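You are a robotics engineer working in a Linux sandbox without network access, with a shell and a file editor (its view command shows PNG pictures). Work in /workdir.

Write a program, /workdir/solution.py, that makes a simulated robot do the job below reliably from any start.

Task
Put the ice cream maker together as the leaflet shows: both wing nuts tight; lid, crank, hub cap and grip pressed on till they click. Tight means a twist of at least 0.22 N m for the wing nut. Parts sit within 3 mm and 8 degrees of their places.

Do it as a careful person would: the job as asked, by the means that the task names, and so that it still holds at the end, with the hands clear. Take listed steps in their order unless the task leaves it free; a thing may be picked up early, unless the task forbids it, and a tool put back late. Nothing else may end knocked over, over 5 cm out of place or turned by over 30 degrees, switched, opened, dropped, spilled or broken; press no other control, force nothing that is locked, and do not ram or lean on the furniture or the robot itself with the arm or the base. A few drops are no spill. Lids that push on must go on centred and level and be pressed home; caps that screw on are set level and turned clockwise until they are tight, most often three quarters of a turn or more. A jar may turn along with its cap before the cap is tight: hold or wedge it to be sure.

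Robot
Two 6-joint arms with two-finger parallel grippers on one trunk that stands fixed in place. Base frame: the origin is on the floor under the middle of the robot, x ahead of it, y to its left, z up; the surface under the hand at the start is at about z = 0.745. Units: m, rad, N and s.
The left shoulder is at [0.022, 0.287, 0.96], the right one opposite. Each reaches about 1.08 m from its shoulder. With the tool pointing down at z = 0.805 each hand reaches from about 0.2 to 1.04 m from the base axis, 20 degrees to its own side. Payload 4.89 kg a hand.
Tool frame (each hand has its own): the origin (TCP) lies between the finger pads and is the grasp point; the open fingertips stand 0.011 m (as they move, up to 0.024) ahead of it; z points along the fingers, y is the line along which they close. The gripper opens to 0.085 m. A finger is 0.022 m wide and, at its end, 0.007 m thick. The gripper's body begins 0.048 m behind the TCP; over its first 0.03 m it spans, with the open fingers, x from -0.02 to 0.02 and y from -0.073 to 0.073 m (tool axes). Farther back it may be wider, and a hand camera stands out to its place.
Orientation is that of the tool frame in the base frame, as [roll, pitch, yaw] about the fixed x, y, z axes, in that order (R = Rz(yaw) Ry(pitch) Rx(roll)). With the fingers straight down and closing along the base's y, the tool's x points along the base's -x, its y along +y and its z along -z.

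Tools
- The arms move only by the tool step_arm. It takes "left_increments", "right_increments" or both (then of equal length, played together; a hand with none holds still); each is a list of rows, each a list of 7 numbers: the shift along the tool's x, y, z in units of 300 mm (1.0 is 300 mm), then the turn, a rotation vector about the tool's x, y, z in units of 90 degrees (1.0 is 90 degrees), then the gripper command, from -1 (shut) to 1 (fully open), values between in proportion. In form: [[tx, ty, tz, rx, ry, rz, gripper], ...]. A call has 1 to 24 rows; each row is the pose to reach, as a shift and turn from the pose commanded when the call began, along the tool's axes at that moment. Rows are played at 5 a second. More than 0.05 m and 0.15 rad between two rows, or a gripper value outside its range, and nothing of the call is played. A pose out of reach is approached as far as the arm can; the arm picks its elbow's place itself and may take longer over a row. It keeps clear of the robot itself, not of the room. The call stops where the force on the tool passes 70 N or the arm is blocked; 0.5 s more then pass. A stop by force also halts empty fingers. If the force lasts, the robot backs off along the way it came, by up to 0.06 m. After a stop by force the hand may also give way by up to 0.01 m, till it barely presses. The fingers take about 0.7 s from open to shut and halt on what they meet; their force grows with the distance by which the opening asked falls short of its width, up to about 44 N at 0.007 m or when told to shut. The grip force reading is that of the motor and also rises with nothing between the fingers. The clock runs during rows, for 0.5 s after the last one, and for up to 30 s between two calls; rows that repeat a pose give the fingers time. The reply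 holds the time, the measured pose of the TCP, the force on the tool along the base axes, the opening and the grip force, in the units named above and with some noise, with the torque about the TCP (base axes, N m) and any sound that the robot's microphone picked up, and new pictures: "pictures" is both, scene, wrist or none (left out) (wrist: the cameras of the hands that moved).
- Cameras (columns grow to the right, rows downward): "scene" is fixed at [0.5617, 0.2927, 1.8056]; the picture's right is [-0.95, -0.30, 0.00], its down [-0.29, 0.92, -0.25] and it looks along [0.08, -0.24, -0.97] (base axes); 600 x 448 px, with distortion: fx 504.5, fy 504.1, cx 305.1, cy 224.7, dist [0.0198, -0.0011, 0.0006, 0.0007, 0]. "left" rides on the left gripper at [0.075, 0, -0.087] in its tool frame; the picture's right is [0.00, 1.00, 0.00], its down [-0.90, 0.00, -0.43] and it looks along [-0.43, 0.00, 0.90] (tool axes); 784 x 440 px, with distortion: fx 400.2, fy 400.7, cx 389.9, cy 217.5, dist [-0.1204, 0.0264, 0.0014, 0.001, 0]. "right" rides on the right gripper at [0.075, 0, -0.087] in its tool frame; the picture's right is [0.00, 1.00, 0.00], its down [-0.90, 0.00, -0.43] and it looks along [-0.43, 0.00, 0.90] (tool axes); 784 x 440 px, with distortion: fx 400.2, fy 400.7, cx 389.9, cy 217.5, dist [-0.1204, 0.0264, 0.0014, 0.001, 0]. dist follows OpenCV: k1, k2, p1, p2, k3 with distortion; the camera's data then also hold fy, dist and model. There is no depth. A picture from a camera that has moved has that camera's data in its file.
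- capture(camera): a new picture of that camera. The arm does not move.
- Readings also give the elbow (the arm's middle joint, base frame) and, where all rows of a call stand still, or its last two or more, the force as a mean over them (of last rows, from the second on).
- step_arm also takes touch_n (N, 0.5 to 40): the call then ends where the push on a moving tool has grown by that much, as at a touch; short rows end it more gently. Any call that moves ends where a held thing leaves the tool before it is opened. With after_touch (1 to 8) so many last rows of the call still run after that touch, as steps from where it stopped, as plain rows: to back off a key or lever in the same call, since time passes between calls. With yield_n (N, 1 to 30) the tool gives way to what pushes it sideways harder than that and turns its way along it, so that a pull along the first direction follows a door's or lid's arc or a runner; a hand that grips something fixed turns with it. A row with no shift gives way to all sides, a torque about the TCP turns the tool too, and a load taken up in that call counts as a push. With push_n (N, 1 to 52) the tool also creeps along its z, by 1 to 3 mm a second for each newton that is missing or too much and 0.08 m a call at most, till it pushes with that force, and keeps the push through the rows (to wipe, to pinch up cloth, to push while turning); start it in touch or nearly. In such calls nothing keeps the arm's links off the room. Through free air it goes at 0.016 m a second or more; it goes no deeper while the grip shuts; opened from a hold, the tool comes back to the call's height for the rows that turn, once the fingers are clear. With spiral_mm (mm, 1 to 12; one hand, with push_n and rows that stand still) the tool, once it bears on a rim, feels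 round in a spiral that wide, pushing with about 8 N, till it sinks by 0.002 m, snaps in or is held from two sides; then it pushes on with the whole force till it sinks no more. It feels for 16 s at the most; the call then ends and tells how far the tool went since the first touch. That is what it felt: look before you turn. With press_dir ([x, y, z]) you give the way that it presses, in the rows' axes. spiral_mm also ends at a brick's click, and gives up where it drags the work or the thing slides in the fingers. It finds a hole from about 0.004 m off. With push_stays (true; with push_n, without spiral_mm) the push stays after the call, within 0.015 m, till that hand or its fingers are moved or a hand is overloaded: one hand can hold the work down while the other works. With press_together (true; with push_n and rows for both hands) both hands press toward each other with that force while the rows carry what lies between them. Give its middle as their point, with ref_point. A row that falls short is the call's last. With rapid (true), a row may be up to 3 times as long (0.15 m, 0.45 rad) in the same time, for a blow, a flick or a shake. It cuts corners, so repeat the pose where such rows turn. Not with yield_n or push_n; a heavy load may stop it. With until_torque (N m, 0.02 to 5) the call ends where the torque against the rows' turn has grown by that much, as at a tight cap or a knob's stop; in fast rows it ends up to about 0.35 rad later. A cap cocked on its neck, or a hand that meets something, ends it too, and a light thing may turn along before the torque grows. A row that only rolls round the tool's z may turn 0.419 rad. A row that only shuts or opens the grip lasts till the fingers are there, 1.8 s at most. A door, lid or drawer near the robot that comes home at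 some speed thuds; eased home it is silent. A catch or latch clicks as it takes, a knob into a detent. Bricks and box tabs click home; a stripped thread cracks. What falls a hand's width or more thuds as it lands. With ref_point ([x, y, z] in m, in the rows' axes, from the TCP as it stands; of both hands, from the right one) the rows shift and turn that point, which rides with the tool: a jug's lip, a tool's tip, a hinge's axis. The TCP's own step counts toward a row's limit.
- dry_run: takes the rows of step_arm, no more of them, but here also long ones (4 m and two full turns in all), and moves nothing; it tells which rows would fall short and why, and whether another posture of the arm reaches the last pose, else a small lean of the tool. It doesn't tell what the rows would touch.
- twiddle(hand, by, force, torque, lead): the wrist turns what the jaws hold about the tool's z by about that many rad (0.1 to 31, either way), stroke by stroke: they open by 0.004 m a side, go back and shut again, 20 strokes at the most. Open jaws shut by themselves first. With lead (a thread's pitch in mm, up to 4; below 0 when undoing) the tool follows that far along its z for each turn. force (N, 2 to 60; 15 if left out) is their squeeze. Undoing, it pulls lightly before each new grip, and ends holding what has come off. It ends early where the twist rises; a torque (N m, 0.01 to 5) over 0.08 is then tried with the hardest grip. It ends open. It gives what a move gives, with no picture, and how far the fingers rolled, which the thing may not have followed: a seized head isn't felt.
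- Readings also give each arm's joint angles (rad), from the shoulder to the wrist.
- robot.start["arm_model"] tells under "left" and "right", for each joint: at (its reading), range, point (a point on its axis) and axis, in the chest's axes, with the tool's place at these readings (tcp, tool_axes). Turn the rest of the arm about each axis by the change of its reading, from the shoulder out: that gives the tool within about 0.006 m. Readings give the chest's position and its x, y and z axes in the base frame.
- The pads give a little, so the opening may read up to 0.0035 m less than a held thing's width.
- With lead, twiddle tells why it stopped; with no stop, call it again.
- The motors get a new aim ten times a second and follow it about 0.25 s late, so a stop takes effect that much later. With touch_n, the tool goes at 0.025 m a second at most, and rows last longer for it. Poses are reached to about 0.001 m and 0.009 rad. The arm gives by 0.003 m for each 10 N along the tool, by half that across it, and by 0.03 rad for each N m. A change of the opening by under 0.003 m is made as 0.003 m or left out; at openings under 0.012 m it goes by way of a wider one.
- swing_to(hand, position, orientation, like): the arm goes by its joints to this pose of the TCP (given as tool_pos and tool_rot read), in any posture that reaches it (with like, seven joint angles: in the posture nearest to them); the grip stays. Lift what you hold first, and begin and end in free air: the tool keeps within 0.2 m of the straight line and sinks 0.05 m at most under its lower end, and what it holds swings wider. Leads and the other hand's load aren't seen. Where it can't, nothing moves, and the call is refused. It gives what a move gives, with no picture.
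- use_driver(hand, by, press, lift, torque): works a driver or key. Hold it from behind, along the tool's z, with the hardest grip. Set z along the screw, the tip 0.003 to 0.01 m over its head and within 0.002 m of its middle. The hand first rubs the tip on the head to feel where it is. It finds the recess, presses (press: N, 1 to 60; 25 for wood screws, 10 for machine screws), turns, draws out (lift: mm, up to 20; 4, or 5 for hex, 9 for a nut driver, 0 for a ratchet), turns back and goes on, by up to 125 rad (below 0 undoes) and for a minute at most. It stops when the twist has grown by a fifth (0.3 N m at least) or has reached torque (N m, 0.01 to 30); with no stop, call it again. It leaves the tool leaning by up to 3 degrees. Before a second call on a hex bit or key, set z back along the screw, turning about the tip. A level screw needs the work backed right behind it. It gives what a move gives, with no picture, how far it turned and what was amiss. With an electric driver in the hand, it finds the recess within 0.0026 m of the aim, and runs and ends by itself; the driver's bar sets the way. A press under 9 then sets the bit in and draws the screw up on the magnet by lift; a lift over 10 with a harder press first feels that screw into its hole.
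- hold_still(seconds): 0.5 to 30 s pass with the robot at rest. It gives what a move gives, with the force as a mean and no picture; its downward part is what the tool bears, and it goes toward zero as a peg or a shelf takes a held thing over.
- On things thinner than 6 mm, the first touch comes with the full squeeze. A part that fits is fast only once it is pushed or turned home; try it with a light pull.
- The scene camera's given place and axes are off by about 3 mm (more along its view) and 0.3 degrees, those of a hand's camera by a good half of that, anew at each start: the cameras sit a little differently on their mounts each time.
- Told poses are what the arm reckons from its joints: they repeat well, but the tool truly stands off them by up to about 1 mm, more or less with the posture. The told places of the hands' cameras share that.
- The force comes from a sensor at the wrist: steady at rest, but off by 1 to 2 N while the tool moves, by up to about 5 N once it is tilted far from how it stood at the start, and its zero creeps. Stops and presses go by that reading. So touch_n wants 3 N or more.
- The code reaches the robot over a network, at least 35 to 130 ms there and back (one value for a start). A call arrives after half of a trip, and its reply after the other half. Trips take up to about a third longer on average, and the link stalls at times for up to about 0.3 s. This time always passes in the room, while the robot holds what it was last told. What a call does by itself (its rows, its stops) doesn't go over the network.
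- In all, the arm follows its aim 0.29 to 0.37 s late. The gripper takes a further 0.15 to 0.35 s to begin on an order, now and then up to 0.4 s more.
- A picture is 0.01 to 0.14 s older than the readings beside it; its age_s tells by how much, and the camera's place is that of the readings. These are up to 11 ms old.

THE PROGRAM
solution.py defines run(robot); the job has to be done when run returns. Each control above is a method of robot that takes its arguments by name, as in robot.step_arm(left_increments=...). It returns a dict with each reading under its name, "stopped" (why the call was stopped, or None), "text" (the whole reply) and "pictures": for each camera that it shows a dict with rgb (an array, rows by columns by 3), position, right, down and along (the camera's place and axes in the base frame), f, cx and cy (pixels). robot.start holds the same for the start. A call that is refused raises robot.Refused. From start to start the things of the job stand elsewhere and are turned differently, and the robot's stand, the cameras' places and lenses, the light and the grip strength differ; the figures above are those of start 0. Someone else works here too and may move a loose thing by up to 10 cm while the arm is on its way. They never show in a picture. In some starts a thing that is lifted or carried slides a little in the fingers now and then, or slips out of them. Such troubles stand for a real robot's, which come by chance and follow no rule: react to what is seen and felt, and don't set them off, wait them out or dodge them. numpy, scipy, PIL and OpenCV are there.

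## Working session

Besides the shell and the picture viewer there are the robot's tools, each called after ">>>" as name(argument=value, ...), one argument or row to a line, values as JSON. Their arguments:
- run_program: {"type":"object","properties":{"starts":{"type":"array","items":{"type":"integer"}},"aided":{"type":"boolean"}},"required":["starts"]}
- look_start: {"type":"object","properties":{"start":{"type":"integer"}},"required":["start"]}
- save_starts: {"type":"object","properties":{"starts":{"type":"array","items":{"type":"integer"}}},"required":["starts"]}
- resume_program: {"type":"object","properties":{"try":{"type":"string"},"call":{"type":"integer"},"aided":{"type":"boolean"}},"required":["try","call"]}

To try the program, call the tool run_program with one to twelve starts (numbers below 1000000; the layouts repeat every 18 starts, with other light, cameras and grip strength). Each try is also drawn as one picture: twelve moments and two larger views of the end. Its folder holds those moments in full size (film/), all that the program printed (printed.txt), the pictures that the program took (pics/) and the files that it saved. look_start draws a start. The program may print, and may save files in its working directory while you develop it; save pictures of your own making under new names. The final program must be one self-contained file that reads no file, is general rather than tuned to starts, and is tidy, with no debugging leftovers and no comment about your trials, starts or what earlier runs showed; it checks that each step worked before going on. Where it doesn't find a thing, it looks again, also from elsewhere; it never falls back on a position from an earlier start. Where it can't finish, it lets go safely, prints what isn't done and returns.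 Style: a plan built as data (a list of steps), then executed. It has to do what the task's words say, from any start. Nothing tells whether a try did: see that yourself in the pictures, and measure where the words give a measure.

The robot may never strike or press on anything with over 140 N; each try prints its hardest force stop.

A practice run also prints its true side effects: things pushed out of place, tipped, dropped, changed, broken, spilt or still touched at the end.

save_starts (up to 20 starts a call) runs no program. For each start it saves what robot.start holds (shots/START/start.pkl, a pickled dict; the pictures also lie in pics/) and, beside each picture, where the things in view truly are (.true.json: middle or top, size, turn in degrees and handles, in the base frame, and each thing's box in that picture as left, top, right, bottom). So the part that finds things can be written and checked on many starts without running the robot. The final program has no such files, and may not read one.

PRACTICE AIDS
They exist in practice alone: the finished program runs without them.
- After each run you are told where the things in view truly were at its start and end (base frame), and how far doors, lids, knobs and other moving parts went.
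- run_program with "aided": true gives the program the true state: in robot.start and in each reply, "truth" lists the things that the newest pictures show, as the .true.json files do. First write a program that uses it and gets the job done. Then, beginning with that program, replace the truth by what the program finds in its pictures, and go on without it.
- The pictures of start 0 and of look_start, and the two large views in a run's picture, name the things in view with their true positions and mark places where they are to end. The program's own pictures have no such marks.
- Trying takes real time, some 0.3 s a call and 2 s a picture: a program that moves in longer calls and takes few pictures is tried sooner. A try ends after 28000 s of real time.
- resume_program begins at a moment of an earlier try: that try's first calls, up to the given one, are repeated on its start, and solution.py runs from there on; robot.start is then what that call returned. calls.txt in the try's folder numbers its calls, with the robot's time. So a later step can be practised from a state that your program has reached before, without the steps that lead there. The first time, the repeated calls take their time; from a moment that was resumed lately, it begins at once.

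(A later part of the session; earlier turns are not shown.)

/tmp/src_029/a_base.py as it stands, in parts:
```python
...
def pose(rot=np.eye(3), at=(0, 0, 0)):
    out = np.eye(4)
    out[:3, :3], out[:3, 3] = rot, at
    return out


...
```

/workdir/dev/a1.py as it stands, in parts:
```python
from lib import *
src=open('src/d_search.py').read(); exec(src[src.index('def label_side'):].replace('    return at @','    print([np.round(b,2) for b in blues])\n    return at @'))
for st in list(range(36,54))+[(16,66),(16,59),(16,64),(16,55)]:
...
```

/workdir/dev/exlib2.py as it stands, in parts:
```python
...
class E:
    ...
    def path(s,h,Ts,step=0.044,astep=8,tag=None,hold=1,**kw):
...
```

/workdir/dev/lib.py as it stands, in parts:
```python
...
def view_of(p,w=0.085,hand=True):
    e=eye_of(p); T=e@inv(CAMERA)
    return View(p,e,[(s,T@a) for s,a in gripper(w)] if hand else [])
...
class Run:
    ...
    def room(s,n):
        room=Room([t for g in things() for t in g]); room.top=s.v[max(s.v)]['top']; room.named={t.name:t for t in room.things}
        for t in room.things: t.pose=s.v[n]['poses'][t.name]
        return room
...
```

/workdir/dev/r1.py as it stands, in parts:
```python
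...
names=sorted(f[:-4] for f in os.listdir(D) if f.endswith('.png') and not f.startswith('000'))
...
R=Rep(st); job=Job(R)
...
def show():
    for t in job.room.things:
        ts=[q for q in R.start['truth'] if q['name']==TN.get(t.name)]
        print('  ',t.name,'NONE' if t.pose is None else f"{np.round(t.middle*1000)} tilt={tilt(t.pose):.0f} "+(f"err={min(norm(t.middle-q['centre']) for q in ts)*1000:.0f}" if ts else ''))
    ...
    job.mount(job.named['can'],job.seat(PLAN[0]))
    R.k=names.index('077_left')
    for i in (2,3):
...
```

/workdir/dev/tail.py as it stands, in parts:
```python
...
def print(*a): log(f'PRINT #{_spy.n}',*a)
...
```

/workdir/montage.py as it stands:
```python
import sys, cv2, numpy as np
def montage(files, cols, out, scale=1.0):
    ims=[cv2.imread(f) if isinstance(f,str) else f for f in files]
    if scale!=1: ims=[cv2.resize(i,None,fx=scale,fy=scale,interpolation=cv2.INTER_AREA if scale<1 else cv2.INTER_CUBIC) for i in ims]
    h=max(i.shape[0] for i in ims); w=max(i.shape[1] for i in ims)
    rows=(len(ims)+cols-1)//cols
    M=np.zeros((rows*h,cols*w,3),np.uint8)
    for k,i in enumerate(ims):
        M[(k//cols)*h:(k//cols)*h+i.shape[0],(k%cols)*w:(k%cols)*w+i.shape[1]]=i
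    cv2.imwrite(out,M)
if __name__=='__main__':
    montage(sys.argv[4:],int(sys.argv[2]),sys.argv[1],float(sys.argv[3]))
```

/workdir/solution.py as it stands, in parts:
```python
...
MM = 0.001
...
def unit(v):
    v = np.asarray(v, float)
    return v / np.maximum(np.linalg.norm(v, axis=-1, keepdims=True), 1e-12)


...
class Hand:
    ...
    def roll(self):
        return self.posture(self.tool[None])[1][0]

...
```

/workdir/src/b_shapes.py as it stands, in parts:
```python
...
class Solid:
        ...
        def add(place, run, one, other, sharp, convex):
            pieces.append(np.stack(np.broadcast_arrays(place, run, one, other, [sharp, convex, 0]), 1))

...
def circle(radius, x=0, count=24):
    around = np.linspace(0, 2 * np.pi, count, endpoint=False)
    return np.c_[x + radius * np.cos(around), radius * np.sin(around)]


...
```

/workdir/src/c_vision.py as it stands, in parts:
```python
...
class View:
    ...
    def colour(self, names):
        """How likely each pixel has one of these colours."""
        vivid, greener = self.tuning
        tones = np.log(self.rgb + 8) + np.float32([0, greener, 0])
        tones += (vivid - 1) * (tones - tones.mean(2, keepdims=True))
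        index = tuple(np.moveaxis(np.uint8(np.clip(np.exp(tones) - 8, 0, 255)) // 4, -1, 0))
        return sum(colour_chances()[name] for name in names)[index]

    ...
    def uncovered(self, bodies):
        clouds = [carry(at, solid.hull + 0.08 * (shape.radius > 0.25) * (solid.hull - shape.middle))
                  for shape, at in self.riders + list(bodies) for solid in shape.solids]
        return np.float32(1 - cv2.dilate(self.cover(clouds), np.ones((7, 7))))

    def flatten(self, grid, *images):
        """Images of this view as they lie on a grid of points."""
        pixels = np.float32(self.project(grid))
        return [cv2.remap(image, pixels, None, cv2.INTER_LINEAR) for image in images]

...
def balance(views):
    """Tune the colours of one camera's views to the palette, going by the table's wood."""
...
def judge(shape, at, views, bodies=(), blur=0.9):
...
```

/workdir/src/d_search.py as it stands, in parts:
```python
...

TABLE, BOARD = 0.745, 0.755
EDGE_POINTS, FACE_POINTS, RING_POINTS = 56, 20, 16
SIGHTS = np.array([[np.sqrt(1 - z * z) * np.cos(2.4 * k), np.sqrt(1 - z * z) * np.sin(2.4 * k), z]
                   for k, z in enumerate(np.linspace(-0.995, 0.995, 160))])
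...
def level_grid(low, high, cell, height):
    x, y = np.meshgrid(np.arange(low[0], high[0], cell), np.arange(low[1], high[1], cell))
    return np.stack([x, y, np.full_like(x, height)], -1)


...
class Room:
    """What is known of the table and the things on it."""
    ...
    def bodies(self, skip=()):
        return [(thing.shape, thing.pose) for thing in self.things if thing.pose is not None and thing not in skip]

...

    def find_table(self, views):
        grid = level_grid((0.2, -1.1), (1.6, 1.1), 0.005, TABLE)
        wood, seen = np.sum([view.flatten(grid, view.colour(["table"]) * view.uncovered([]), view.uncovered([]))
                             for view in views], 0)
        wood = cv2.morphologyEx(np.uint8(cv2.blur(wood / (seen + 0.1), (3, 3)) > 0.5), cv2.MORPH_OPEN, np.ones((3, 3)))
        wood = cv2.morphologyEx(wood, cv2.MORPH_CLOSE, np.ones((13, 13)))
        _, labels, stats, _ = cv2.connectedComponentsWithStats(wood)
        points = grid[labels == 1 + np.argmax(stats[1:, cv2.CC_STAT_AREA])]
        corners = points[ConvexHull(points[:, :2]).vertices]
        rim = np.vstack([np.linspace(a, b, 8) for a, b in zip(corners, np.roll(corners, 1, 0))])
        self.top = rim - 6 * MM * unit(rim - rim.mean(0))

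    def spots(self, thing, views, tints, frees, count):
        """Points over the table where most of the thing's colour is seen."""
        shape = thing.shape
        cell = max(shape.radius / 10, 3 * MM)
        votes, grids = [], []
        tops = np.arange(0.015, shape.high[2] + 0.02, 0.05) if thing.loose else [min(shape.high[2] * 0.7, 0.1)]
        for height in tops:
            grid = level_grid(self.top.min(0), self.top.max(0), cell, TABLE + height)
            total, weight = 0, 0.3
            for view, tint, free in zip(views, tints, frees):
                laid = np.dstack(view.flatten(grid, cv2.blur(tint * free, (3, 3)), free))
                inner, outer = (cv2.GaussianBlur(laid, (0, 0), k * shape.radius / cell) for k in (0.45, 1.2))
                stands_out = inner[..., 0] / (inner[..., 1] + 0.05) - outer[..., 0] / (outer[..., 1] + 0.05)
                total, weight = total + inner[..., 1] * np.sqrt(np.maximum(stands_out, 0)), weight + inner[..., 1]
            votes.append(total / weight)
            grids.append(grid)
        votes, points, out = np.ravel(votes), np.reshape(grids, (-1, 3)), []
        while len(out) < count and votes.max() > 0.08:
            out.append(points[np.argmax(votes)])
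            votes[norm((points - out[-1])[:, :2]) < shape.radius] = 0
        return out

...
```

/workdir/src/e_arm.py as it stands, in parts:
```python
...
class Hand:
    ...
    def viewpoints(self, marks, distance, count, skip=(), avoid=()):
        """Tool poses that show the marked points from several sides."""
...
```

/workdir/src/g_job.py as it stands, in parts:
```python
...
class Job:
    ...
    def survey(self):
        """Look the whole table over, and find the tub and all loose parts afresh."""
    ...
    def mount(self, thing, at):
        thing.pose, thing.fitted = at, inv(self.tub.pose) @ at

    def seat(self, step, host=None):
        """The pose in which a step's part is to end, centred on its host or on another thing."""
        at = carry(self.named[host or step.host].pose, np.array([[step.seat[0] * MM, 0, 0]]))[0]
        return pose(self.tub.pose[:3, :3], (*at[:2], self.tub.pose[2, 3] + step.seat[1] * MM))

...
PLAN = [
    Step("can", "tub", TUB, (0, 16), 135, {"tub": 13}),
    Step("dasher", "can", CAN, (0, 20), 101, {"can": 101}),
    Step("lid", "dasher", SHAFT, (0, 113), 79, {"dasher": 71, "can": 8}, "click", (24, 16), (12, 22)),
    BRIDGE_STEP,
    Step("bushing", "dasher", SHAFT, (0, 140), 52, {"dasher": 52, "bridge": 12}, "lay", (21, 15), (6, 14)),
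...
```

View /workdir/v/a.png

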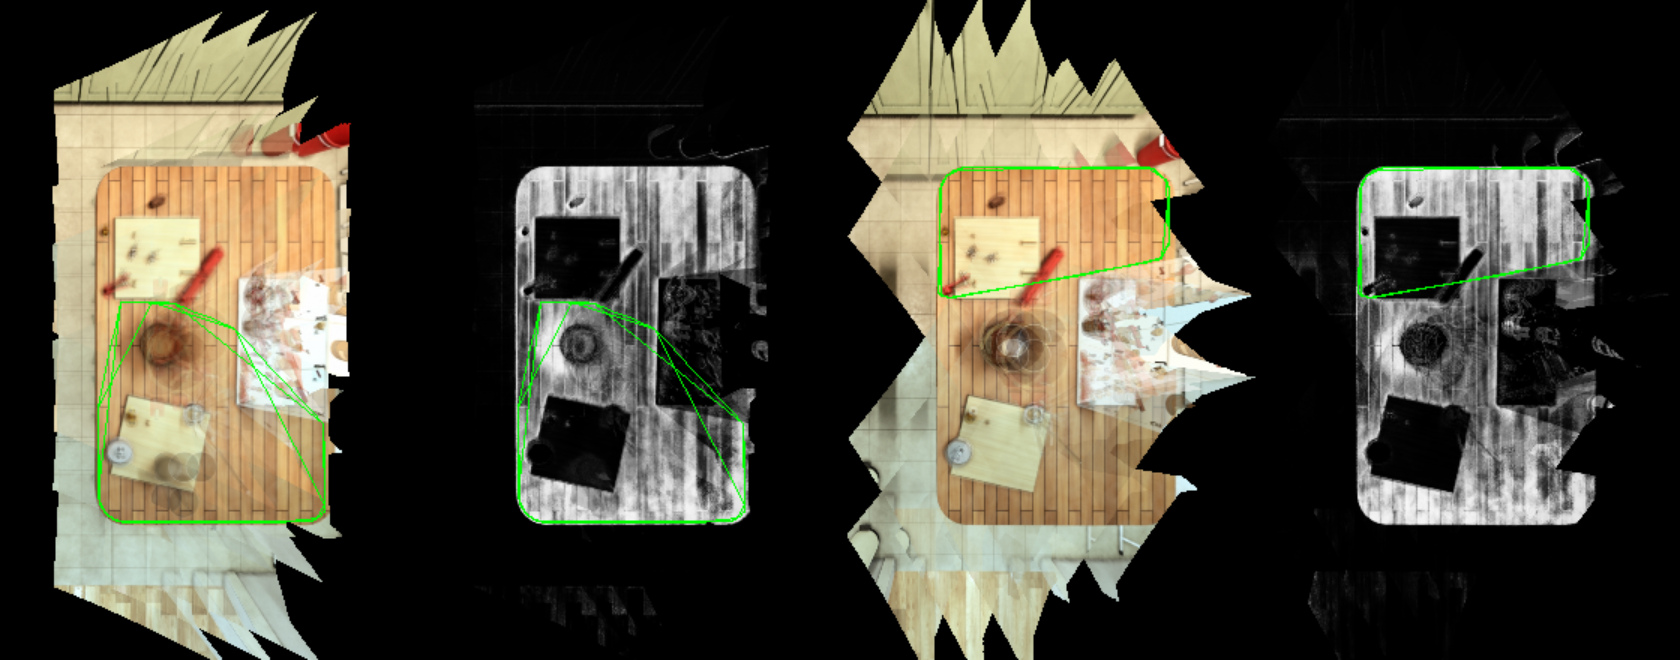

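View /workdir/v/b.png

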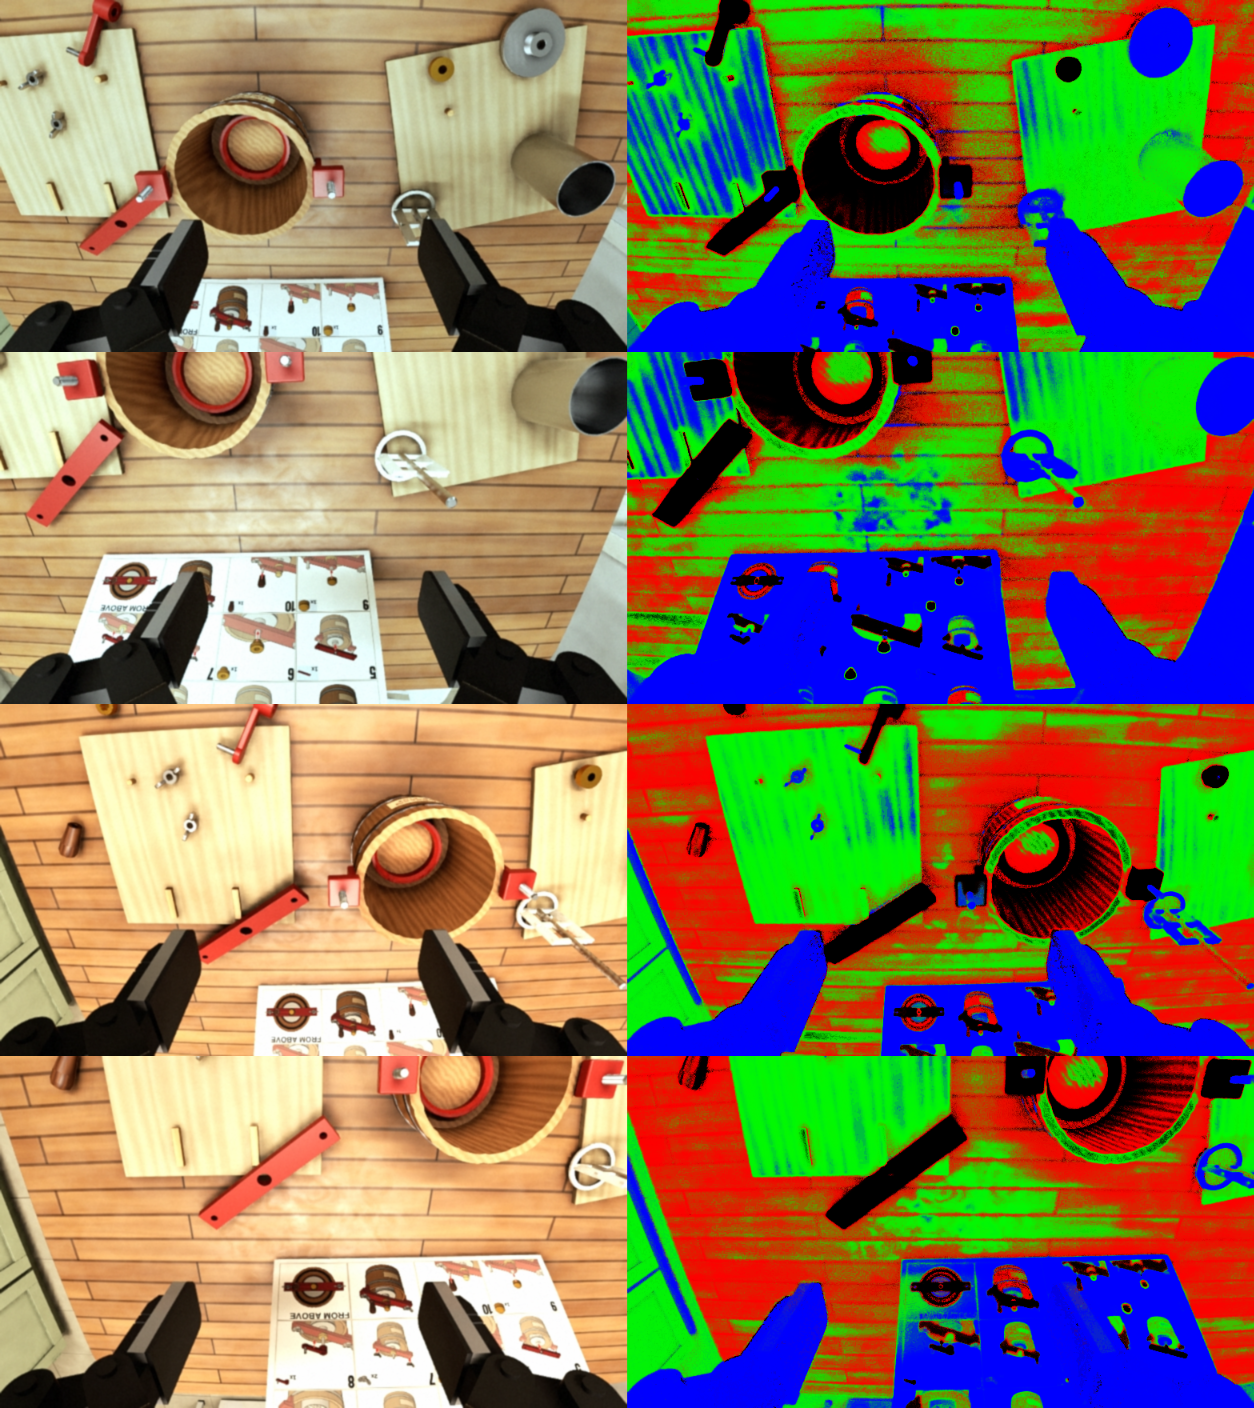

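```bash
cd /workdir && nproc && free -g | head -2 && df -h . | tail -1 && for d in runs/*/; do n=$(ls $d/pics 2>/dev/null | grep -c png); echo -n "$(basename $d):$n "; done; echo; ls shots | wc -l; cat src/a_base.py | sed -n 1,40p
```

```text
2
               total        used        free      shared  buff/cache   available
Mem:               3           0           3           0           0           3
/dev/vda        252G   11G   71G  14% /
002_start16:3 004_start15:11 005_start2:31 006_start10:13 007_start10:9 008_start5:23 009_start5:21 010_start5:38 011_start24:0 011_start25:0 011_start26:0 011_start27:0 012_start18:0 012_start19:0 012_start20:0 012_start21:0 012_start22:0 012_start23:0 012_start24:0 012_start25:0 012_start26:0 012_start27:0 012_start28:0 012_start29:0 013_start30:0 013_start31:0 013_start32:0 013_start33:0 013_start34:0 013_start35:0 014_start36:0 014_start37:0 014_start38:0 014_start39:0 014_start40:0 014_start41:0 014_start42:0 014_start43:0 014_start44:0 015_start45:0 015_start46:0 015_start47:0 015_start48:0 015_start49:0 015_start50:0 015_start51:0 015_start52:0 015_start53:0 016_start55:65 016_start59:120 016_start64:115 016_start66:115 017_start55:3 017_start64:3 018_start55:119 018_start57:134 018_start59:116 018_start64:156 018_start66:492 018_start71:292 019_start55:68 019_start56:76 019_start59:106 019_start64:68 019_start66:76 019_start71:76 020_start55:158 020_start56:165 020_start59:126 020_start66:105 020_start71:207 021_start72:125 021_start74:266 021_start75:186 021_start76:110 021_start78:130 021_start79:15 021_start80:61 021_start81:15 021_start83:61 021_start85:100 021_start86:130 021_start88:15 022_start103:156 022_start106:140 022_start92:149 022_start94:90 022_start97:145 022_start98:142 022_start99:150 023_start101:267 023_start107:87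 023_start117:150 023_start121:149 023_start92:135 023_start94:125 023_start96:133 024_start107:129 024_start108:140 024_start109:120 024_start111:189 024_start113:120 024_start118:120 024_start122:168 025_start120:139 025_start123:130 025_start124:175 025_start125:133 025_start127:139 025_start133:147 025_start134:135 026_start0:3 027_start0:3 028_start128:184 028_start129:158 028_start130:147 028_start132:149 028_start135:299 028_start137:192 028_start139:141 029_start135:272 029_start147:125 029_start151:222 029_start152:173 029_start155:135 029_start157:171 029_start158:130 030_start125:145 030_start134:185 030_start152:160 030_start155:156 031_start144:175 031_start146:140 031_start148:130 031_start150:161 031_start154:122 031_start160:142 031_start161:184 032_start2016:127 032_start2017:160 032_start2019:127 032_start2021:122 032_start2023:169 032_start2025:150 032_start2027:156 033_start2018:161 033_start2020:138 033_start2022:167 033_start2024:112 033_start2026:169 033_start2029:170 033_start2030:151 
39
"""Put the ice cream maker together as its leaflet shows.

The hand cameras find every part by fitting its shape to the edges in several
pictures. A part that lies wrongly is stood up first. Then it is picked up,
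measured again in the fingers, put in its place by sight and touch, and
checked. The job is the list PLAN near the end of this file.
"""
import contextlib
import copy
import functools
import itertools
from dataclasses import dataclass, replace

import cv2
import numpy as np
from scipy.ndimage import maximum_filter1d
from scipy.spatial import ConvexHull
from scipy.spatial.transform import Rotation

# ---------------------------------------------------------------- geometry

MM = 0.001
X, Y, Z = np.eye(3)


def unit(v):
    v = np.asarray(v, float)
    return v / np.maximum(np.linalg.norm(v, axis=-1, keepdims=True), 1e-12)


def norm(v):
    return np.linalg.norm(v, axis=-1)


def pose(rot=np.eye(3), at=(0, 0, 0)):
    out = np.eye(4)
    out[:3, :3], out[:3, 3] = rot, at
    return out
```

```bash
cd /workdir/dev && cat > w1.py <<'EOF'
"""wood maps of every sweep in the earlier tries"""
from lib import *
from PIL import Image
def sweeps(d):
    fs=sorted([f[:-4] for f in glob.glob(d+'/pics/*.png') if '/000_' not in f and 'scene' not in f],key=lambda f:int(os.path.basename(f).split('_')[0]))
    js=[json.load(open(f+'.json')) for f in fs]; out=[]; k=0
    while k+12<=len(fs):
        if all(f.endswith('left') for f in fs[k:k+6]) and all(f.endswith('right') for f in fs[k+6:k+12]) and all(j['position'][2]>1.12 for j in js[k:k+12]) and np.ptp([j['position'][2] for j in js[k:k+12]])<0.004:
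            out.append(list(zip(fs[k:k+12],js[k:k+12]))); k+=12
        else: k+=1
    return out
def load(sw,tunings=None):
    vs=[view_of(dict(j,rgb=np.array(Image.open(f+'.png').convert('RGB')))) for f,j in sw]
    if tunings is None: balance(vs[:6]); balance(vs[6:])
    else:
        for k,v in enumerate(vs): v.tuning=tunings[k//6]
    return vs
if __name__=='__main__':
    res={}; seen_starts=set()
    grid=level_grid((0.2,-1.1),(1.6,1.1),0.005,TABLE)
    for d in sorted(glob.glob('/workdir/runs/0[23]*'),reverse=True):
        st=d.split('start')[1]
        if st in seen_starts: continue
        tun=None
        for i,sw in enumerate(sweeps(d)[:4]):
            seen_starts.add(st)
            vs=load(sw,tun); tun=tun or (vs[0].tuning,vs[6].tuning)
            fr=[v.uncovered([]) for v in vs]
            wood,board,seen=np.sum([v.flatten(grid,v.colour(['table'])*f,v.colour(['board'])*f,f) for v,f in zip(vs,fr)],0)
            rgb=np.sum([v.flatten(grid,v.rgb*f[...,None])[0] for v,f in zip(vs,fr)],0)/(seen[...,None]+1e-3)
            res[os.path.basename(d),i]=dict(wood=np.float16(wood),board=np.float16(board),seen=np.float16(seen),rgb=np.uint8(rgb.clip(0,255)),tun=tun)
    pickle.dump(res,open('/workdir/data/wood.pkl','wb')); print(len(res),len(seen_starts))
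EOF
time python w1.py
cat > w2.py <<'EOF'
from lib import *
res=pickle.load(open('/workdir/data/wood.pkl','rb'))
grid=level_grid((0.2,-1.1),(1.6,1.1),0.005,TABLE)
def old(r):
    wood,seen=np.float32(r['wood']),np.float32(r['seen'])
    wood = cv2.morphologyEx(np.uint8(cv2.blur(wood / (seen + 0.1), (3, 3)) > 0.5), cv2.MORPH_OPEN, np.ones((3, 3)))
    wood = cv2.morphologyEx(wood, cv2.MORPH_CLOSE, np.ones((13, 13)))
    _, labels, stats, _ = cv2.connectedComponentsWithStats(wood)
    return grid[labels == 1 + np.argmax(stats[1:, cv2.CC_STAT_AREA])], np.sort(stats[1:,cv2.CC_STAT_AREA])[::-1]
if __name__=='__main__':
    for k,r in res.items():
        p,a=old(r); rect=cv2.minAreaRect(np.float32(p[:,:2])); 
        print(k,f'area={ConvexHull(p[:,:2]).volume:.2f}',np.round(p.min(0)[:2],2),np.round(p.max(0)[:2],2),np.round(sorted(rect[1]),2),a[:4],np.round(r['tun'],2).ravel())
EOF
python w2.py | sed 's/_start/ /; s/  */ /g' | cut -c1-150
```

```text
144 76
('033 2030', 0) area=0.94 [ 0.48 -0.61] [1.27 0.59] [0.79 1.2 ] [23683] [1.17 0. 1.13 0. ]
('033 2030', 1) area=0.93 [ 0.48 -0.6 ] [1.27 0.59] [0.79 1.2 ] [22124] [1.17 0. 1.13 0. ]
('033 2029', 0) area=0.93 [ 0.52 -0.6 ] [1.31 0.59] [0.79 1.19] [22830 174] [ 1.23 -0.01 1.17 -0.03]
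('033 2029', 1) area=0.93 [ 0.52 -0.6 ] [1.32 0.59] [0.79 1.19] [20283 148 119 92] [ 1.23 -0.01 1.17 -0.03]
('033 2026', 0) area=0.93 [ 0.42 -0.65] [1.21 0.54] [0.79 1.19] [24340 21 9] [0.95 0.02 1. 0.01]
('033 2026', 1) area=0.93 [ 0.43 -0.65] [1.21 0.54] [0.78 1.19] [22610] [0.95 0.02 1. 0.01]
('033 2026', 2) area=0.93 [ 0.42 -0.65] [1.21 0.54] [0.79 1.19] [23535] [0.95 0.02 1. 0.01]
('033 2024', 0) area=0.46 [ 0.52 -0.1 ] [1.31 0.64] [0.74 0.78] [9456 7729 50 36] [ 1.3 -0.03 0.94 -0.01]
('033 2024', 1) area=0.31 [ 0.53 -0.55] [ 1.31 -0.11] [0.45 0.78] [8028 7202 1765 93] [ 1.3 -0.03 0.94 -0.01]
('033 2024', 2) area=0.46 [ 0.53 -0.55] [1.31 0.27] [0.78 0.82] [9442 6662 42 30] [ 1.3 -0.03 0.94 -0.01]
('033 2024', 3) area=0.45 [ 0.52 -0.1 ] [1.31 0.64] [0.74 0.78] [9393 7006 50 34] [ 1.3 -0.03 0.94 -0.01]
('033 2022', 0) area=0.94 [ 0.52 -0.6 ] [1.32 0.59] [0.79 1.19] [24105] [ 0.93 0.01 1.12 -0.03]
('033 2022', 1) area=0.93 [ 0.53 -0.6 ] [1.31 0.59] [0.78 1.2 ] [22904] [ 0.93 0.01 1.12 -0.03]
('033 2022', 2) area=0.93 [ 0.52 -0.6 ] [1.32 0.6 ] [0.79 1.19] [22943] [ 0.93 0.01 1.12 -0.03]
('033 2020', 0) area=0.94 [ 0.57 -0.6 ] [1.37 0.6 ] [0.79 1.2 ] [23118] [ 0.99 -0.01 1.02 -0.03]
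('033 2020', 1) area=0.94 [ 0.57 -0.6 ] [1.37 0.6 ] [0.8 1.2] [22764] [ 0.99 -0.01 1.02 -0.03]
('033 2018', 0) area=0.93 [ 0.57 -0.6 ] [1.36 0.6 ] [0.79 1.2 ] [22658] [ 1.03 0. 1.01 -0.02]
('033 2018', 1) area=0.94 [ 0.57 -0.6 ] [1.37 0.6 ] [0.79 1.2 ] [21909 18 12] [ 1.03 0. 1.01 -0.02]
('032 2027', 0) area=0.93 [ 0.57 -0.55] [1.37 0.64] [0.79 1.19] [22146 9] [1.06 0.01 1.19 0. ]
('032 2027', 1) area=0.93 [ 0.57 -0.55] [1.37 0.64] [0.8 1.19] [21912] [1.06 0.01 1.19 0. ]
('032 2025', 0) area=0.93 [ 0.57 -0.45] [1.36 0.74] [0.79 1.19] [21845 63 44 37] [ 1.14 -0.03 1.15 -0.03]
('032 2023', 0) area=0.94 [ 0.52 -0.6 ] [1.32 0.59] [0.8 1.19] [23992 173] [1.11 0.01 0.94 0.02]
('032 2023', 1) area=0.94 [ 0.52 -0.6 ] [1.32 0.59] [0.8 1.19] [23142] [1.11 0.01 0.94 0.02]
('032 2021', 0) area=0.94 [ 0.52 -0.5 ] [1.32 0.69] [0.8 1.19] [24106] [1.07 0.02 1.09 0. ]
('032 2019', 0) area=0.94 [ 0.47 -0.65] [1.27 0.55] [0.79 1.19] [24743] [ 1.04 -0.01 1. -0.01]
('032 2017', 0) area=0.93 [ 0.57 -0.45] [1.36 0.74] [0.79 1.19] [22338 31] [ 1.06 0. 1.1 -0.03]
('032 2017', 1) area=0.91 [ 0.57 -0.45] [1.37 0.74] [0.8 1.19] [21184 113 71 22] [ 1.06 0. 1.1 -0.03]
('032 2017', 2) area=0.94 [ 0.56 -0.45] [1.36 0.74] [0.8 1.19] [22089 115] [ 1.06 0. 1.1 -0.03]
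('032 2016', 0) area=0.94 [ 0.52 -0.6 ] [1.32 0.59] [0.8 1.2] [24701] [0.98 0.01 0.96 0.01]
('031 161', 0) area=0.94 [ 0.57 -0.6 ] [1.37 0.6 ] [0.8 1.2] [23402 104] [ 0.95 -0. 0.94 -0.01]
('031 161', 1) area=0.96 [ 0.57 -0.6 ] [1.41 0.6 ] [0.84 1.2 ] [23836] [ 0.95 -0. 0.94 -0.01]
('031 161', 2) area=0.93 [ 0.57 -0.6 ] [1.37 0.6 ] [0.8 1.2] [22162 15 9] [ 0.95 -0. 0.94 -0.01]
('031 161', 3) area=0.94 [ 0.57 -0.61] [1.37 0.6 ] [0.79 1.2 ] [23841] [ 0.95 -0. 0.94 -0.01]
('031 160', 0) area=0.92 [ 0.57 -0.65] [1.37 0.54] [0.8 1.19] [22157] [ 1.09 0.01 1.04 -0.01]
('031 154', 0) area=0.94 [ 0.42 -0.65] [1.22 0.55] [0.8 1.2] [24978 20 17 12] [ 1.05 -0. 0.96 -0.01]
('031 150', 0) area=0.93 [ 0.52 -0.6 ] [1.32 0.59] [0.8 1.19] [23515 62] [1.12 0.01 1.17 0. ]
('031 150', 1) area=0.93 [ 0.53 -0.6 ] [1.32 0.59] [0.79 1.19] [22176 9] [1.12 0.01 1.17 0. ]
('031 148', 0) area=0.93 [ 0.57 -0.6 ] [1.36 0.59] [0.79 1.19] [22507] [ 1.09 0.01 1.13 -0.02]
('031 146', 0) area=0.93 [ 0.57 -0.6 ] [1.36 0.59] [0.79 1.19] [23052 90 67 50] [ 0.92 0.01 0.94 -0. ]
('031 144', 0) area=0.94 [ 0.52 -0.6 ] [1.32 0.6 ] [0.79 1.19] [24840 94 25 21] [ 1.01 0.01 1.1 -0.02]
('031 144', 1) area=0.94 [ 0.52 -0.6 ] [1.32 0.6 ] [0.8 1.2] [23813 595 124 20] [ 1.01 0.01 1.1 -0.02]
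('031 144', 2) area=0.93 [ 0.52 -0.6 ] [1.32 0.6 ] [0.79 1.19] [23180 83 27] [ 1.01 0.01 1.1 -0.02]
('030 155', 0) area=0.93 [ 0.57 -0.55] [1.37 0.64] [0.79 1.19] [22372] [ 1.05 -0.01 0.98 -0.03]
('030 155', 1) area=0.93 [ 0.57 -0.55] [1.37 0.64] [0.8 1.19] [22297] [ 1.05 -0.01 0.98 -0.03]
('030 152', 0) area=0.94 [ 0.52 -0.55] [1.32 0.64] [0.8 1.19] [24013 42] [ 1.02 -0. 1.05 -0.02]
('030 134', 0) area=0.94 [ 0.52 -0.55] [1.32 0.65] [0.79 1.2 ] [23871 36] [ 1.11 0. 1.08 -0. ]
('030 134', 1) area=0.94 [ 0.52 -0.55] [1.32 0.65] [0.8 1.2] [22647 60 15] [ 1.11 0. 1.08 -0. ]
('030 134', 2) area=0.93 [ 0.52 -0.55] [1.32 0.64] [0.79 1.19] [22652] [ 1.11 0. 1.08 -0. ]
('030 125', 0) area=0.93 [ 0.57 -0.6 ] [1.37 0.6 ] [0.79 1.2 ] [23443 448 42 16] [ 0.94 -0.01 1. -0.01]
('029 158', 0) area=0.93 [ 0.47 -0.6 ] [1.27 0.59] [0.79 1.18] [23767 33 21] [ 0.99 -0.01 1. -0.01]
('029 157', 0) area=0.94 [ 0.52 -0.6 ] [1.32 0.59] [0.8 1.2] [24888 60 24] [0.94 0.01 0.94 0.01]
('029 157', 1) area=0.94 [ 0.52 -0.6 ] [1.32 0.59] [0.8 1.19] [22969 174 71 32] [0.94 0.01 0.94 0.01]
('029 151', 0) area=0.93 [ 0.52 -0.6 ] [1.31 0.59] [0.79 1.18] [23138 161] [ 1.14 0.02 1.18 -0. ]
('029 151', 1) area=0.93 [ 0.52 -0.6 ] [1.31 0.59] [0.79 1.19] [22273] [ 1.14 0.02 1.18 -0. ]
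('029 151', 2) area=0.92 [ 0.52 -0.6 ] [1.31 0.59] [0.79 1.18] [22357] [ 1.14 0.02 1.18 -0. ]
('029 151', 3) area=0.93 [ 0.52 -0.6 ] [1.31 0.59] [0.79 1.18] [23235 99] [ 1.14 0.02 1.18 -0. ]
('029 147', 0) area=0.93 [ 0.47 -0.65] [1.27 0.54] [0.79 1.19] [24578] [ 0.99 -0.02 0.95 -0.03]
('029 135', 0) area=0.93 [ 0.57 -0.45] [1.36 0.74] [0.79 1.19] [22171 79 46 22] [1.01 0.01 1.04 0. ]
('029 135', 1) area=0.91 [ 0.57 -0.45] [1.36 0.74] [0.79 1.19] [21311 104 57 44] [1.01 0.01 1.04 0. ]
('029 135', 2) area=0.93 [ 0.57 -0.45] [1.36 0.74] [0.8 1.19] [22285 28 9] [1.01 0.01 1.04 0. ]
('028 139', 0) area=0.94 [ 0.52 -0.6 ] [1.33 0.59] [0.8 1.19] [24386 9] [0.97 0.04 1.1 0.02]
('028 137', 0) area=0.92 [ 0.57 -0.55] [1.36 0.64] [0.79 1.19] [21756 49] [1.22 0.01 1.1 0.01]
('028 137', 1) area=0.93 [ 0.57 -0.55] [1.37 0.64] [0.79 1.19] [20688] [1.22 0.01 1.1 0.01]
('028 137', 2) area=0.92 [ 0.57 -0.55] [1.36 0.64] [0.79 1.19] [20503] [1.22 0.01 1.1 0.01]
('028 137', 3) area=0.92 [ 0.57 -0.55] [1.36 0.64] [0.79 1.19] [22624] [1.22 0.01 1.1 0.01]
('028 132', 0) area=0.95 [ 0.52 -0.61] [1.32 0.6 ] [0.8 1.2] [24417] [ 1. -0.01 1.12 -0.03]
('028 132', 1) area=0.94 [ 0.52 -0.6 ] [1.32 0.59] [0.79 1.19] [22811] [ 1. -0.01 1.12 -0.03]
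('028 130', 0) area=0.93 [ 0.57 -0.6 ] [1.36 0.59] [0.79 1.2 ] [22679] [1.15 0.04 1.06 0.04]
('028 130', 1) area=0.94 [ 0.57 -0.6 ] [1.37 0.59] [0.8 1.19] [22239] [1.15 0.04 1.06 0.04]
('028 129', 0) area=0.94 [ 0.47 -0.65] [1.27 0.55] [0.79 1.2 ] [25202] [1.07 0. 0.82 0.02]
('028 129', 1) area=0.94 [ 0.47 -0.65] [1.27 0.54] [0.8 1.19] [23904 55] [1.07 0. 0.82 0.02]
('028 129', 2) area=0.94 [ 0.47 -0.65] [1.27 0.54] [0.79 1.19] [25823] [1.07 0. 0.82 0.02]
('028 128', 0) area=0.94 [ 0.57 -0.6 ] [1.36 0.6 ] [0.79 1.2 ] [23065] [ 1.04 0. 0.93 -0.01]
('028 128', 1) area=0.95 [ 0.57 -0.6 ] [1.37 0.6 ] [0.8 1.2] [21876] [ 1.04 0. 0.93 -0.01]
('028 128', 2) area=0.93 [ 0.57 -0.6 ] [1.37 0.6 ] [0.8 1.2] [21028] [ 1.04 0. 0.93 -0.01]
('025 133', 0) area=0.94 [ 0.52 -0.6 ] [1.32 0.6 ] [0.8 1.2] [23431 179] [1.09 0.01 1.02 0. ]
('025 127', 0) area=0.93 [ 0.57 -0.45] [1.37 0.74] [0.79 1.19] [22164 21 12] [1.15 0.02 1.12 0.01]
('025 127', 1) area=0.91 [ 0.57 -0.45] [1.37 0.74] [0.8 1.19] [21026] [1.15 0.02 1.12 0.01]
('025 124', 0) area=0.92 [ 0.57 -0.65] [1.37 0.55] [0.79 1.19] [22172] [ 1.14 0. 1.12 -0.01]
('025 124', 1) area=0.93 [ 0.57 -0.65] [1.37 0.55] [0.8 1.19] [20522] [ 1.14 0. 1.12 -0.01]
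('025 124', 2) area=0.92 [ 0.57 -0.65] [1.37 0.55] [0.8 1.2] [20163 148 135] [ 1.14 0. 1.12 -0.01]
('025 123', 0) area=0.94 [ 0.42 -0.5 ] [1.22 0.7 ] [0.79 1.2 ] [24477 24 24 9] [ 0.98 0.01 1.1 -0.01]
('025 120', 0) area=0.95 [ 0.47 -0.51] [1.27 0.7 ] [0.79 1.2 ] [24831] [ 0.96 -0.01 0.95 -0. ]
('025 120', 1) area=0.94 [ 0.47 -0.51] [1.27 0.69] [0.79 1.2 ] [23126 34] [ 0.96 -0.01 0.95 -0. ]
('024 122', 0) area=0.94 [ 0.47 -0.6 ] [1.27 0.6 ] [0.8 1.2] [24195] [ 1.02 -0.01 1.04 -0.04]
('024 122', 1) area=0.93 [ 0.48 -0.6 ] [1.27 0.6 ] [0.79 1.2 ] [22812 75] [ 1.02 -0.01 1.04 -0.04]
('024 122', 2) area=0.94 [ 0.47 -0.6 ] [1.27 0.6 ] [0.8 1.2] [23465 264 9] [ 1.02 -0.01 1.04 -0.04]
('024 118', 0) area=0.93 [ 0.42 -0.65] [1.21 0.54] [0.79 1.19] [24725 48] [ 1.02 -0.05 1.05 -0.04]
('024 113', 0) area=0.93 [ 0.52 -0.5 ] [1.31 0.69] [0.79 1.19] [24282] [ 1. 0.02 1.02 -0. ]
('024 111', 0) area=0.93 [ 0.48 -0.65] [1.27 0.55] [0.79 1.19] [24166] [ 1.17 0. 1.13 -0.01]
('024 111', 1) area=0.94 [ 0.47 -0.65] [1.27 0.55] [0.79 1.19] [23495 281] [ 1.17 0. 1.13 -0.01]
('024 111', 2) area=0.98 [ 0.48 -0.65] [1.36 0.55] [0.88 1.19] [24566] [ 1.17 0. 1.13 -0.01]
('024 109', 0) area=0.92 [ 0.57 -0.45] [1.35 0.74] [0.79 1.19] [22063 12] [1.08 0.02 1. 0. ]
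('024 108', 0) area=0.93 [ 0.52 -0.6 ] [1.31 0.59] [0.79 1.19] [24398] [ 1.01 -0.02 1.04 -0.03]
('024 107', 0) area=0.93 [ 0.57 -0.6 ] [1.37 0.6 ] [0.79 1.19] [22910] [ 1.14 -0.01 1.08 -0.01]
('023 96', 0) area=0.93 [ 0.52 -0.6 ] [1.32 0.59] [0.79 1.19] [24208] [ 0.98 0.01 1.12 -0.02]
('023 94', 0) area=0.93 [ 0.57 -0.6 ] [1.36 0.59] [0.79 1.2 ] [22867] [1.05 0.02 0.93 0.02]
('023 92', 0) area=0.93 [ 0.57 -0.6 ] [1.36 0.6 ] [0.79 1.2 ] [23036] [ 0.99 -0.01 0.98 -0.03]
('023 121', 0) area=0.94 [ 0.52 -0.6 ] [1.32 0.59] [0.8 1.19] [23900 36] [ 1.02 0.01 1.18 -0. ]
('023 117', 0) area=0.94 [ 0.57 -0.45] [1.37 0.74] [0.8 1.19] [22771 12] [0.87 0.03 1.08 0.01]
('023 101', 0) area=0.94 [ 0.57 -0.56] [1.37 0.64] [0.8 1.2] [22998 31 9] [0.94 0. 0.9 0. ]
('023 101', 1) area=0.94 [ 0.57 -0.55] [1.37 0.64] [0.8 1.19] [22221 540 193 27] [0.94 0. 0.9 0. ]
('023 101', 2) area=0.93 [ 0.57 -0.55] [1.37 0.64] [0.8 1.19] [21348 195] [0.94 0. 0.9 0. ]
('023 101', 3) area=0.93 [ 0.57 -0.55] [1.37 0.64] [0.8 1.19] [23540 24 19] [0.94 0. 0.9 0. ]
('022 99', 0) area=0.93 [ 0.57 -0.45] [1.36 0.74] [0.79 1.19] [22196 240 104] [ 1.05 -0.01 1.13 -0.01]
('022 98', 0) area=0.94 [ 0.52 -0.55] [1.32 0.64] [0.8 1.19] [24225 37 21] [ 1. -0. 0.97 -0. ]
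('022 97', 0) area=0.93 [ 0.52 -0.6 ] [1.31 0.59] [0.79 1.19] [23880] [ 1.09 0.01 1.03 -0. ]
('022 106', 0) area=0.92 [ 0.57 -0.65] [1.36 0.54] [0.79 1.19] [22304 114] [ 1.08 0.01 1.01 -0.02]
('022 103', 0) area=0.93 [ 0.52 -0.6 ] [1.32 0.59] [0.8 1.19] [22635 50 18] [1.16 0.01 1.17 0. ]
('021 88', 0) area=0.92 [ 0.57 -0.65] [1.37 0.55] [0.8 1.19] [21892 1052] [ 1.07 0.01 1.09 -0.01]
('021 86', 0) area=0.94 [ 0.47 -0.6 ] [1.27 0.59] [0.8 1.19] [24377] [ 0.97 -0.02 0.94 -0.03]
('021 85', 0) area=0.94 [ 0.52 -0.6 ] [1.32 0.59] [0.8 1.2] [23885 19] [ 1. 0.02 0.91 -0. ]
('021 85', 1) area=0.93 [ 0.53 -0.6 ] [1.32 0.59] [0.79 1.19] [22687] [ 1. 0.02 0.91 -0. ]
('021 83', 0) area=0.93 [ 0.57 -0.55] [1.37 0.64] [0.8 1.19] [22680 21] [0.96 0.03 1.01 0.02]
('021 83', 1) area=0.94 [ 0.57 -0.55] [1.36 0.64] [0.79 1.19] [21913] [0.96 0.03 1.01 0.02]
('021 83', 2) area=0.93 [ 0.57 -0.55] [1.37 0.65] [0.8 1.2] [21165] [0.96 0.03 1.01 0.02]
('021 83', 3) area=0.93 [ 0.57 -0.55] [1.37 0.64] [0.79 1.19] [22877] [0.96 0.03 1.01 0.02]
('021 81', 0) area=0.93 [ 0.57 -0.45] [1.36 0.74] [0.79 1.19] [22176 68] [ 1.04 -0.02 1.1 -0. ]
('021 80', 0) area=0.94 [ 0.52 -0.55] [1.32 0.64] [0.8 1.19] [24193 49] [ 1. 0. 1.01 -0. ]
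('021 80', 1) area=0.98 [ 0.53 -0.55] [1.41 0.65] [0.88 1.19] [23576] [ 1. 0. 1.01 -0. ]
('021 80', 2) area=0.93 [ 0.52 -0.55] [1.32 0.64] [0.79 1.19] [22944] [ 1. 0. 1.01 -0. ]
('021 80', 3) area=0.94 [ 0.52 -0.55] [1.32 0.64] [0.8 1.19] [24199 36] [ 1. 0. 1.01 -0. ]
('021 79', 0) area=0.94 [ 0.52 -0.6 ] [1.32 0.6 ] [0.8 1.2] [24041] [ 0.95 0.01 1.01 -0.01]
('021 78', 0) area=0.94 [ 0.52 -0.6 ] [1.32 0.59] [0.8 1.19] [24307] [ 0.96 0. 0.97 -0.01]
('021 76', 0) area=0.93 [ 0.57 -0.61] [1.36 0.59] [0.79 1.2 ] [22789 24] [ 0.95 0. 1. -0.01]
('021 76', 1) area=0.94 [ 0.57 -0.6 ] [1.37 0.59] [0.8 1.19] [22216 60 50 26] [ 0.95 0. 1. -0.01]
('021 76', 2) area=0.93 [ 0.57 -0.6 ] [1.37 0.59] [0.8 1.2] [20979 9] [ 0.95 0. 1. -0.01]
('021 75', 0) area=0.94 [ 0.47 -0.65] [1.27 0.54] [0.79 1.19] [24235 1747 70 9] [ 1.03 -0.02 1.04 -0.04]
('021 75', 1) area=0.93 [ 0.48 -0.65] [1.26 0.54] [0.78 1.19] [22508 2231 98 42] [ 1.03 -0.02 1.04 -0.04]
('021 75', 2) area=0.93 [ 0.47 -0.65] [1.26 0.54] [0.79 1.19] [23293 300 61] [ 1.03 -0.02 1.04 -0.04]
('021 74', 0) area=0.92 [ 0.57 -0.6 ] [1.36 0.59] [0.79 1.19] [22595] [ 1.02 0. 0.95 -0.01]
('021 74', 1) area=0.93 [ 0.57 -0.6 ] [1.37 0.59] [0.8 1.18] [21995] [ 1.02 0. 0.95 -0.01]
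('021 72', 0) area=0.93 [ 0.52 -0.6 ] [1.31 0.59] [0.79 1.19] [24820 543] [ 1.06 -0. 1.04 -0.01]
('020 71', 0) area=0.93 [ 0.57 -0.6 ] [1.37 0.6 ] [0.8 1.2] [22881] [1.13 0.02 1.12 0. ]
('020 71', 1) area=0.93 [ 0.57 -0.6 ] [1.37 0.6 ] [0.79 1.2 ] [21720 365] [1.13 0.02 1.12 0. ]
('020 71', 2) area=0.92 [ 0.57 -0.6 ] [1.37 0.6 ] [0.8 1.2] [21156] [1.13 0.02 1.12 0. ]
('020 71', 3) area=0.93 [ 0.57 -0.6 ] [1.37 0.6 ] [0.79 1.19] [23028 106] [1.13 0.02 1.12 0. ]
('020 66', 0) area=0.93 [ 0.48 -0.5 ] [1.27 0.69] [0.79 1.19] [23060] [ 1. -0.03 1.16 -0.05]
('020 59', 0) area=0.93 [ 0.52 -0.5 ] [1.31 0.69] [0.79 1.19] [24369] [ 1.07 0.01 1.16 -0.01]
('020 59', 1) area=0.92 [ 0.53 -0.5 ] [1.31 0.69] [0.78 1.19] [23220] [ 1.07 0.01 1.16 -0.01]
('020 56', 0) area=0.93 [ 0.57 -0.61] [1.36 0.59] [0.79 1.2 ] [22509] [1.08 0.03 0.96 0.01]
('020 55', 0) area=0.92 [ 0.57 -0.45] [1.36 0.74] [0.79 1.18] [21261] [ 1.38 -0.02 1.31 0. ]
('020 55', 1) area=0.91 [ 0.57 -0.45] [1.36 0.74] [0.79 1.19] [20448] [ 1.38 -0.02 1.31 0. ]
('020 55', 2) area=0.93 [ 0.57 -0.45] [1.36 0.74] [0.79 1.19] [21298] [ 1.38 -0.02 1.31 0. ]
real	1m47.380s
user	1m39.373s
sys	0m2.495s
```

```bash
cd /workdir/dev && cat > r3.py <<'EOF'
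from r1 import *
def shares(views):
    return {n:round(float(judge(t.shape,t.pose,views,job.room.bodies([t]),1.5).share),2) for n,t in job.named.items() if t.pose is not None and not t.loose}
_sw=job.sweep; got=[]
def sweep(h):
    v=_sw(h); got.extend(v); return v
job.sweep=sweep
job.survey(); print(shares(got[-12:]))
job.mount(job.named['can'],job.seat(PLAN[0]))
for first in ('077_left','107_left','152_left'):
    R.k=names.index(first); job.survey(); print(first,shares(got[-12:]))
show()
try: print(len(job.hands[0].viewpoints(np.c_[job.tub.pose[:2,3]+circle(0.038,count=12),np.full(12,0.87)],0.19,3,skip=job.assembly+[job.named['dasher']])))
except Trouble as t: print(t)
EOF
time python r3.py 033 2024
```

```text
{'tub': 0.66, 'right board': 0.2, 'left board': 0.66}
077_left {'tub': 0.65, 'right board': 0.21, 'left board': 0.65}
107_left {'tub': 0.68, 'right board': 0.2, 'left board': 0.58}
152_left {'leaflet': 0.15, 'tub': 0.66, 'right board': 0.22, 'left board': 0.73}
   leaflet [947. 138. 880.] tilt=0 
   tub [733.  45. 827.] tilt=0 err=1
   right board [819. 115. 759.] tilt=0 
   left board [731. 374. 756.] tilt=0 
   bridge NONE
   crank NONE
   dasher [837. 276. 841.] tilt=0 err=1
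   lid [593. 399. 766.] tilt=0 err=2
   can [733.  45. 814.] tilt=0 err=405
   bushing [628. 278. 765.] tilt=2 err=2
   hub cap NONE
   grip [849. 270. 769.] tilt=83 err=707
   first wing nut [993. 237. 768.] tilt=154 err=559
   second wing nut [1017.  256.  762.] tilt=110 err=588
the left camera can't get a view of it
real	3m27.276s
user	4m33.939s
sys	0m0.796s
```

```bash
cd /workdir && cp solution.py dev/solution_033.py && cp -r src dev/src_033 && python - <<'EOF'
import re
p='src/d_search.py'; s=open(p).read()
old=s[s.index("    def find_table(self, views):"):s.index("    def spots(self")]
new='''    def find_table(self, views):
        """Outline the wood in the window of the table's size that holds most of it; glare may part it in patches."""
        cell = 0.005
        grid = level_grid((0.2, -1.1), (1.6, 1.1), cell, TABLE)
        wood, seen = np.sum([view.flatten(grid, view.colour(["table"]) * view.uncovered([]), view.uncovered([]))
                             for view in views], 0)
        wood = cv2.blur(wood / (seen + 0.1), (3, 3))
        held = cv2.blur(wood, [round(side / cell) + 1 for side in TABLE_SIZE], borderType=cv2.BORDER_CONSTANT)
        within = np.all(np.abs(grid - grid.reshape(-1, 3)[np.argmax(held)])[..., :2] < TABLE_SIZE / 2 + 0.012, -1)
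        points = grid[within & (cv2.morphologyEx(np.uint8(wood > 0.45), cv2.MORPH_OPEN, np.ones((3, 3))) > 0)]
        corners = points[ConvexHull(points[:, :2]).vertices]
        rim = np.vstack([np.linspace(a, b, 8, endpoint=False) for a, b in zip(corners, np.roll(corners, -1, 0))])
        self.top = rim - 6 * MM * unit(rim - rim.mean(0))

'''
s=s.replace(old,new)
s=s.replace("TABLE, BOARD = 0.745, 0.755\n","TABLE, BOARD = 0.745, 0.755\nTABLE_SIZE = np.array([0.8, 1.2])\n")
open(p,'w').write(s)
EOF
cd dev && cat > w3.py <<'EOF'
from w2 import *
class V:
    def __init__(s,r): s.r=r
    def flatten(s,g,*a): return [np.float32(s.r['wood']),np.float32(s.r['seen'])]
    def colour(s,n): return 1
    def uncovered(s,b): return 1
rows=[]; ims=[]
for k,r in res.items():
    room=Room([]); room.find_table([V(r)]); t=room.top
    rows.append((ConvexHull(t[:,:2]).volume,k,t.min(0)[:2],t.max(0)[:2],t))
rows.sort(key=lambda r:r[0])
pick=rows[:8]+rows[-6:]+[r for r in rows if '2024' in r[1][0]]
for a,k,lo,hi,t in pick:
    print(k,f'{a:.3f}',np.round(lo,3),np.round(hi,3),np.round(hi-lo,3))
    im=res[k]['rgb'][...,::-1].copy(); cv2.polylines(im,[np.int32((t[:,:2]-(0.2,-1.1))/0.005)],True,(0,255,0),1); ims.append(im[60:400])
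cv2.imwrite('/workdir/v/a.png',np.vstack([np.hstack(ims[i:i+6]) for i in (0,6,12)]))
EOF
python w3.py
```

```text
('020_start55', 1) 0.890 [ 0.573 -0.44 ] [1.36 0.74] [0.787 1.18 ]
('029_start135', 1) 0.891 [ 0.568 -0.44 ] [1.355 0.74 ] [0.787 1.18 ]
('022_start106', 0) 0.892 [ 0.568 -0.644] [1.336 0.54 ] [0.768 1.184]
('023_start94', 0) 0.893 [ 0.573 -0.595] [1.336 0.59 ] [0.762 1.185]
('032_start2017', 1) 0.895 [ 0.573 -0.44 ] [1.36 0.74] [0.788 1.18 ]
('030_start125', 0) 0.895 [ 0.573 -0.595] [1.336 0.595] [0.763 1.19 ]
('031_start146', 0) 0.896 [ 0.574 -0.6  ] [1.336 0.59 ] [0.763 1.189]
('023_start101', 3) 0.896 [ 0.573 -0.55 ] [1.336 0.64 ] [0.763 1.19 ]
('024_start122', 0) 0.929 [ 0.474 -0.595] [1.269 0.595] [0.796 1.189]
('028_start139', 0) 0.929 [ 0.52  -0.594] [1.321 0.594] [0.8   1.189]
('025_start120', 0) 0.932 [ 0.473 -0.5  ] [1.261 0.695] [0.788 1.195]
('028_start129', 2) 0.933 [ 0.468 -0.645] [1.265 0.545] [0.797 1.19 ]
('031_start154', 0) 0.933 [ 0.424 -0.645] [1.225 0.545] [0.801 1.189]
('028_start132', 0) 0.934 [ 0.518 -0.599] [1.315 0.595] [0.796 1.194]
('033_start2024', 2) 0.904 [ 0.523 -0.54 ] [1.311 0.64 ] [0.788 1.18 ]
('033_start2024', 3) 0.906 [ 0.523 -0.544] [1.301 0.64 ] [0.777 1.184]
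('033_start2024', 1) 0.911 [ 0.528 -0.544] [1.309 0.639] [0.781 1.184]
('033_start2024', 0) 0.912 [ 0.524 -0.545] [1.306 0.635] [0.783 1.179]
```

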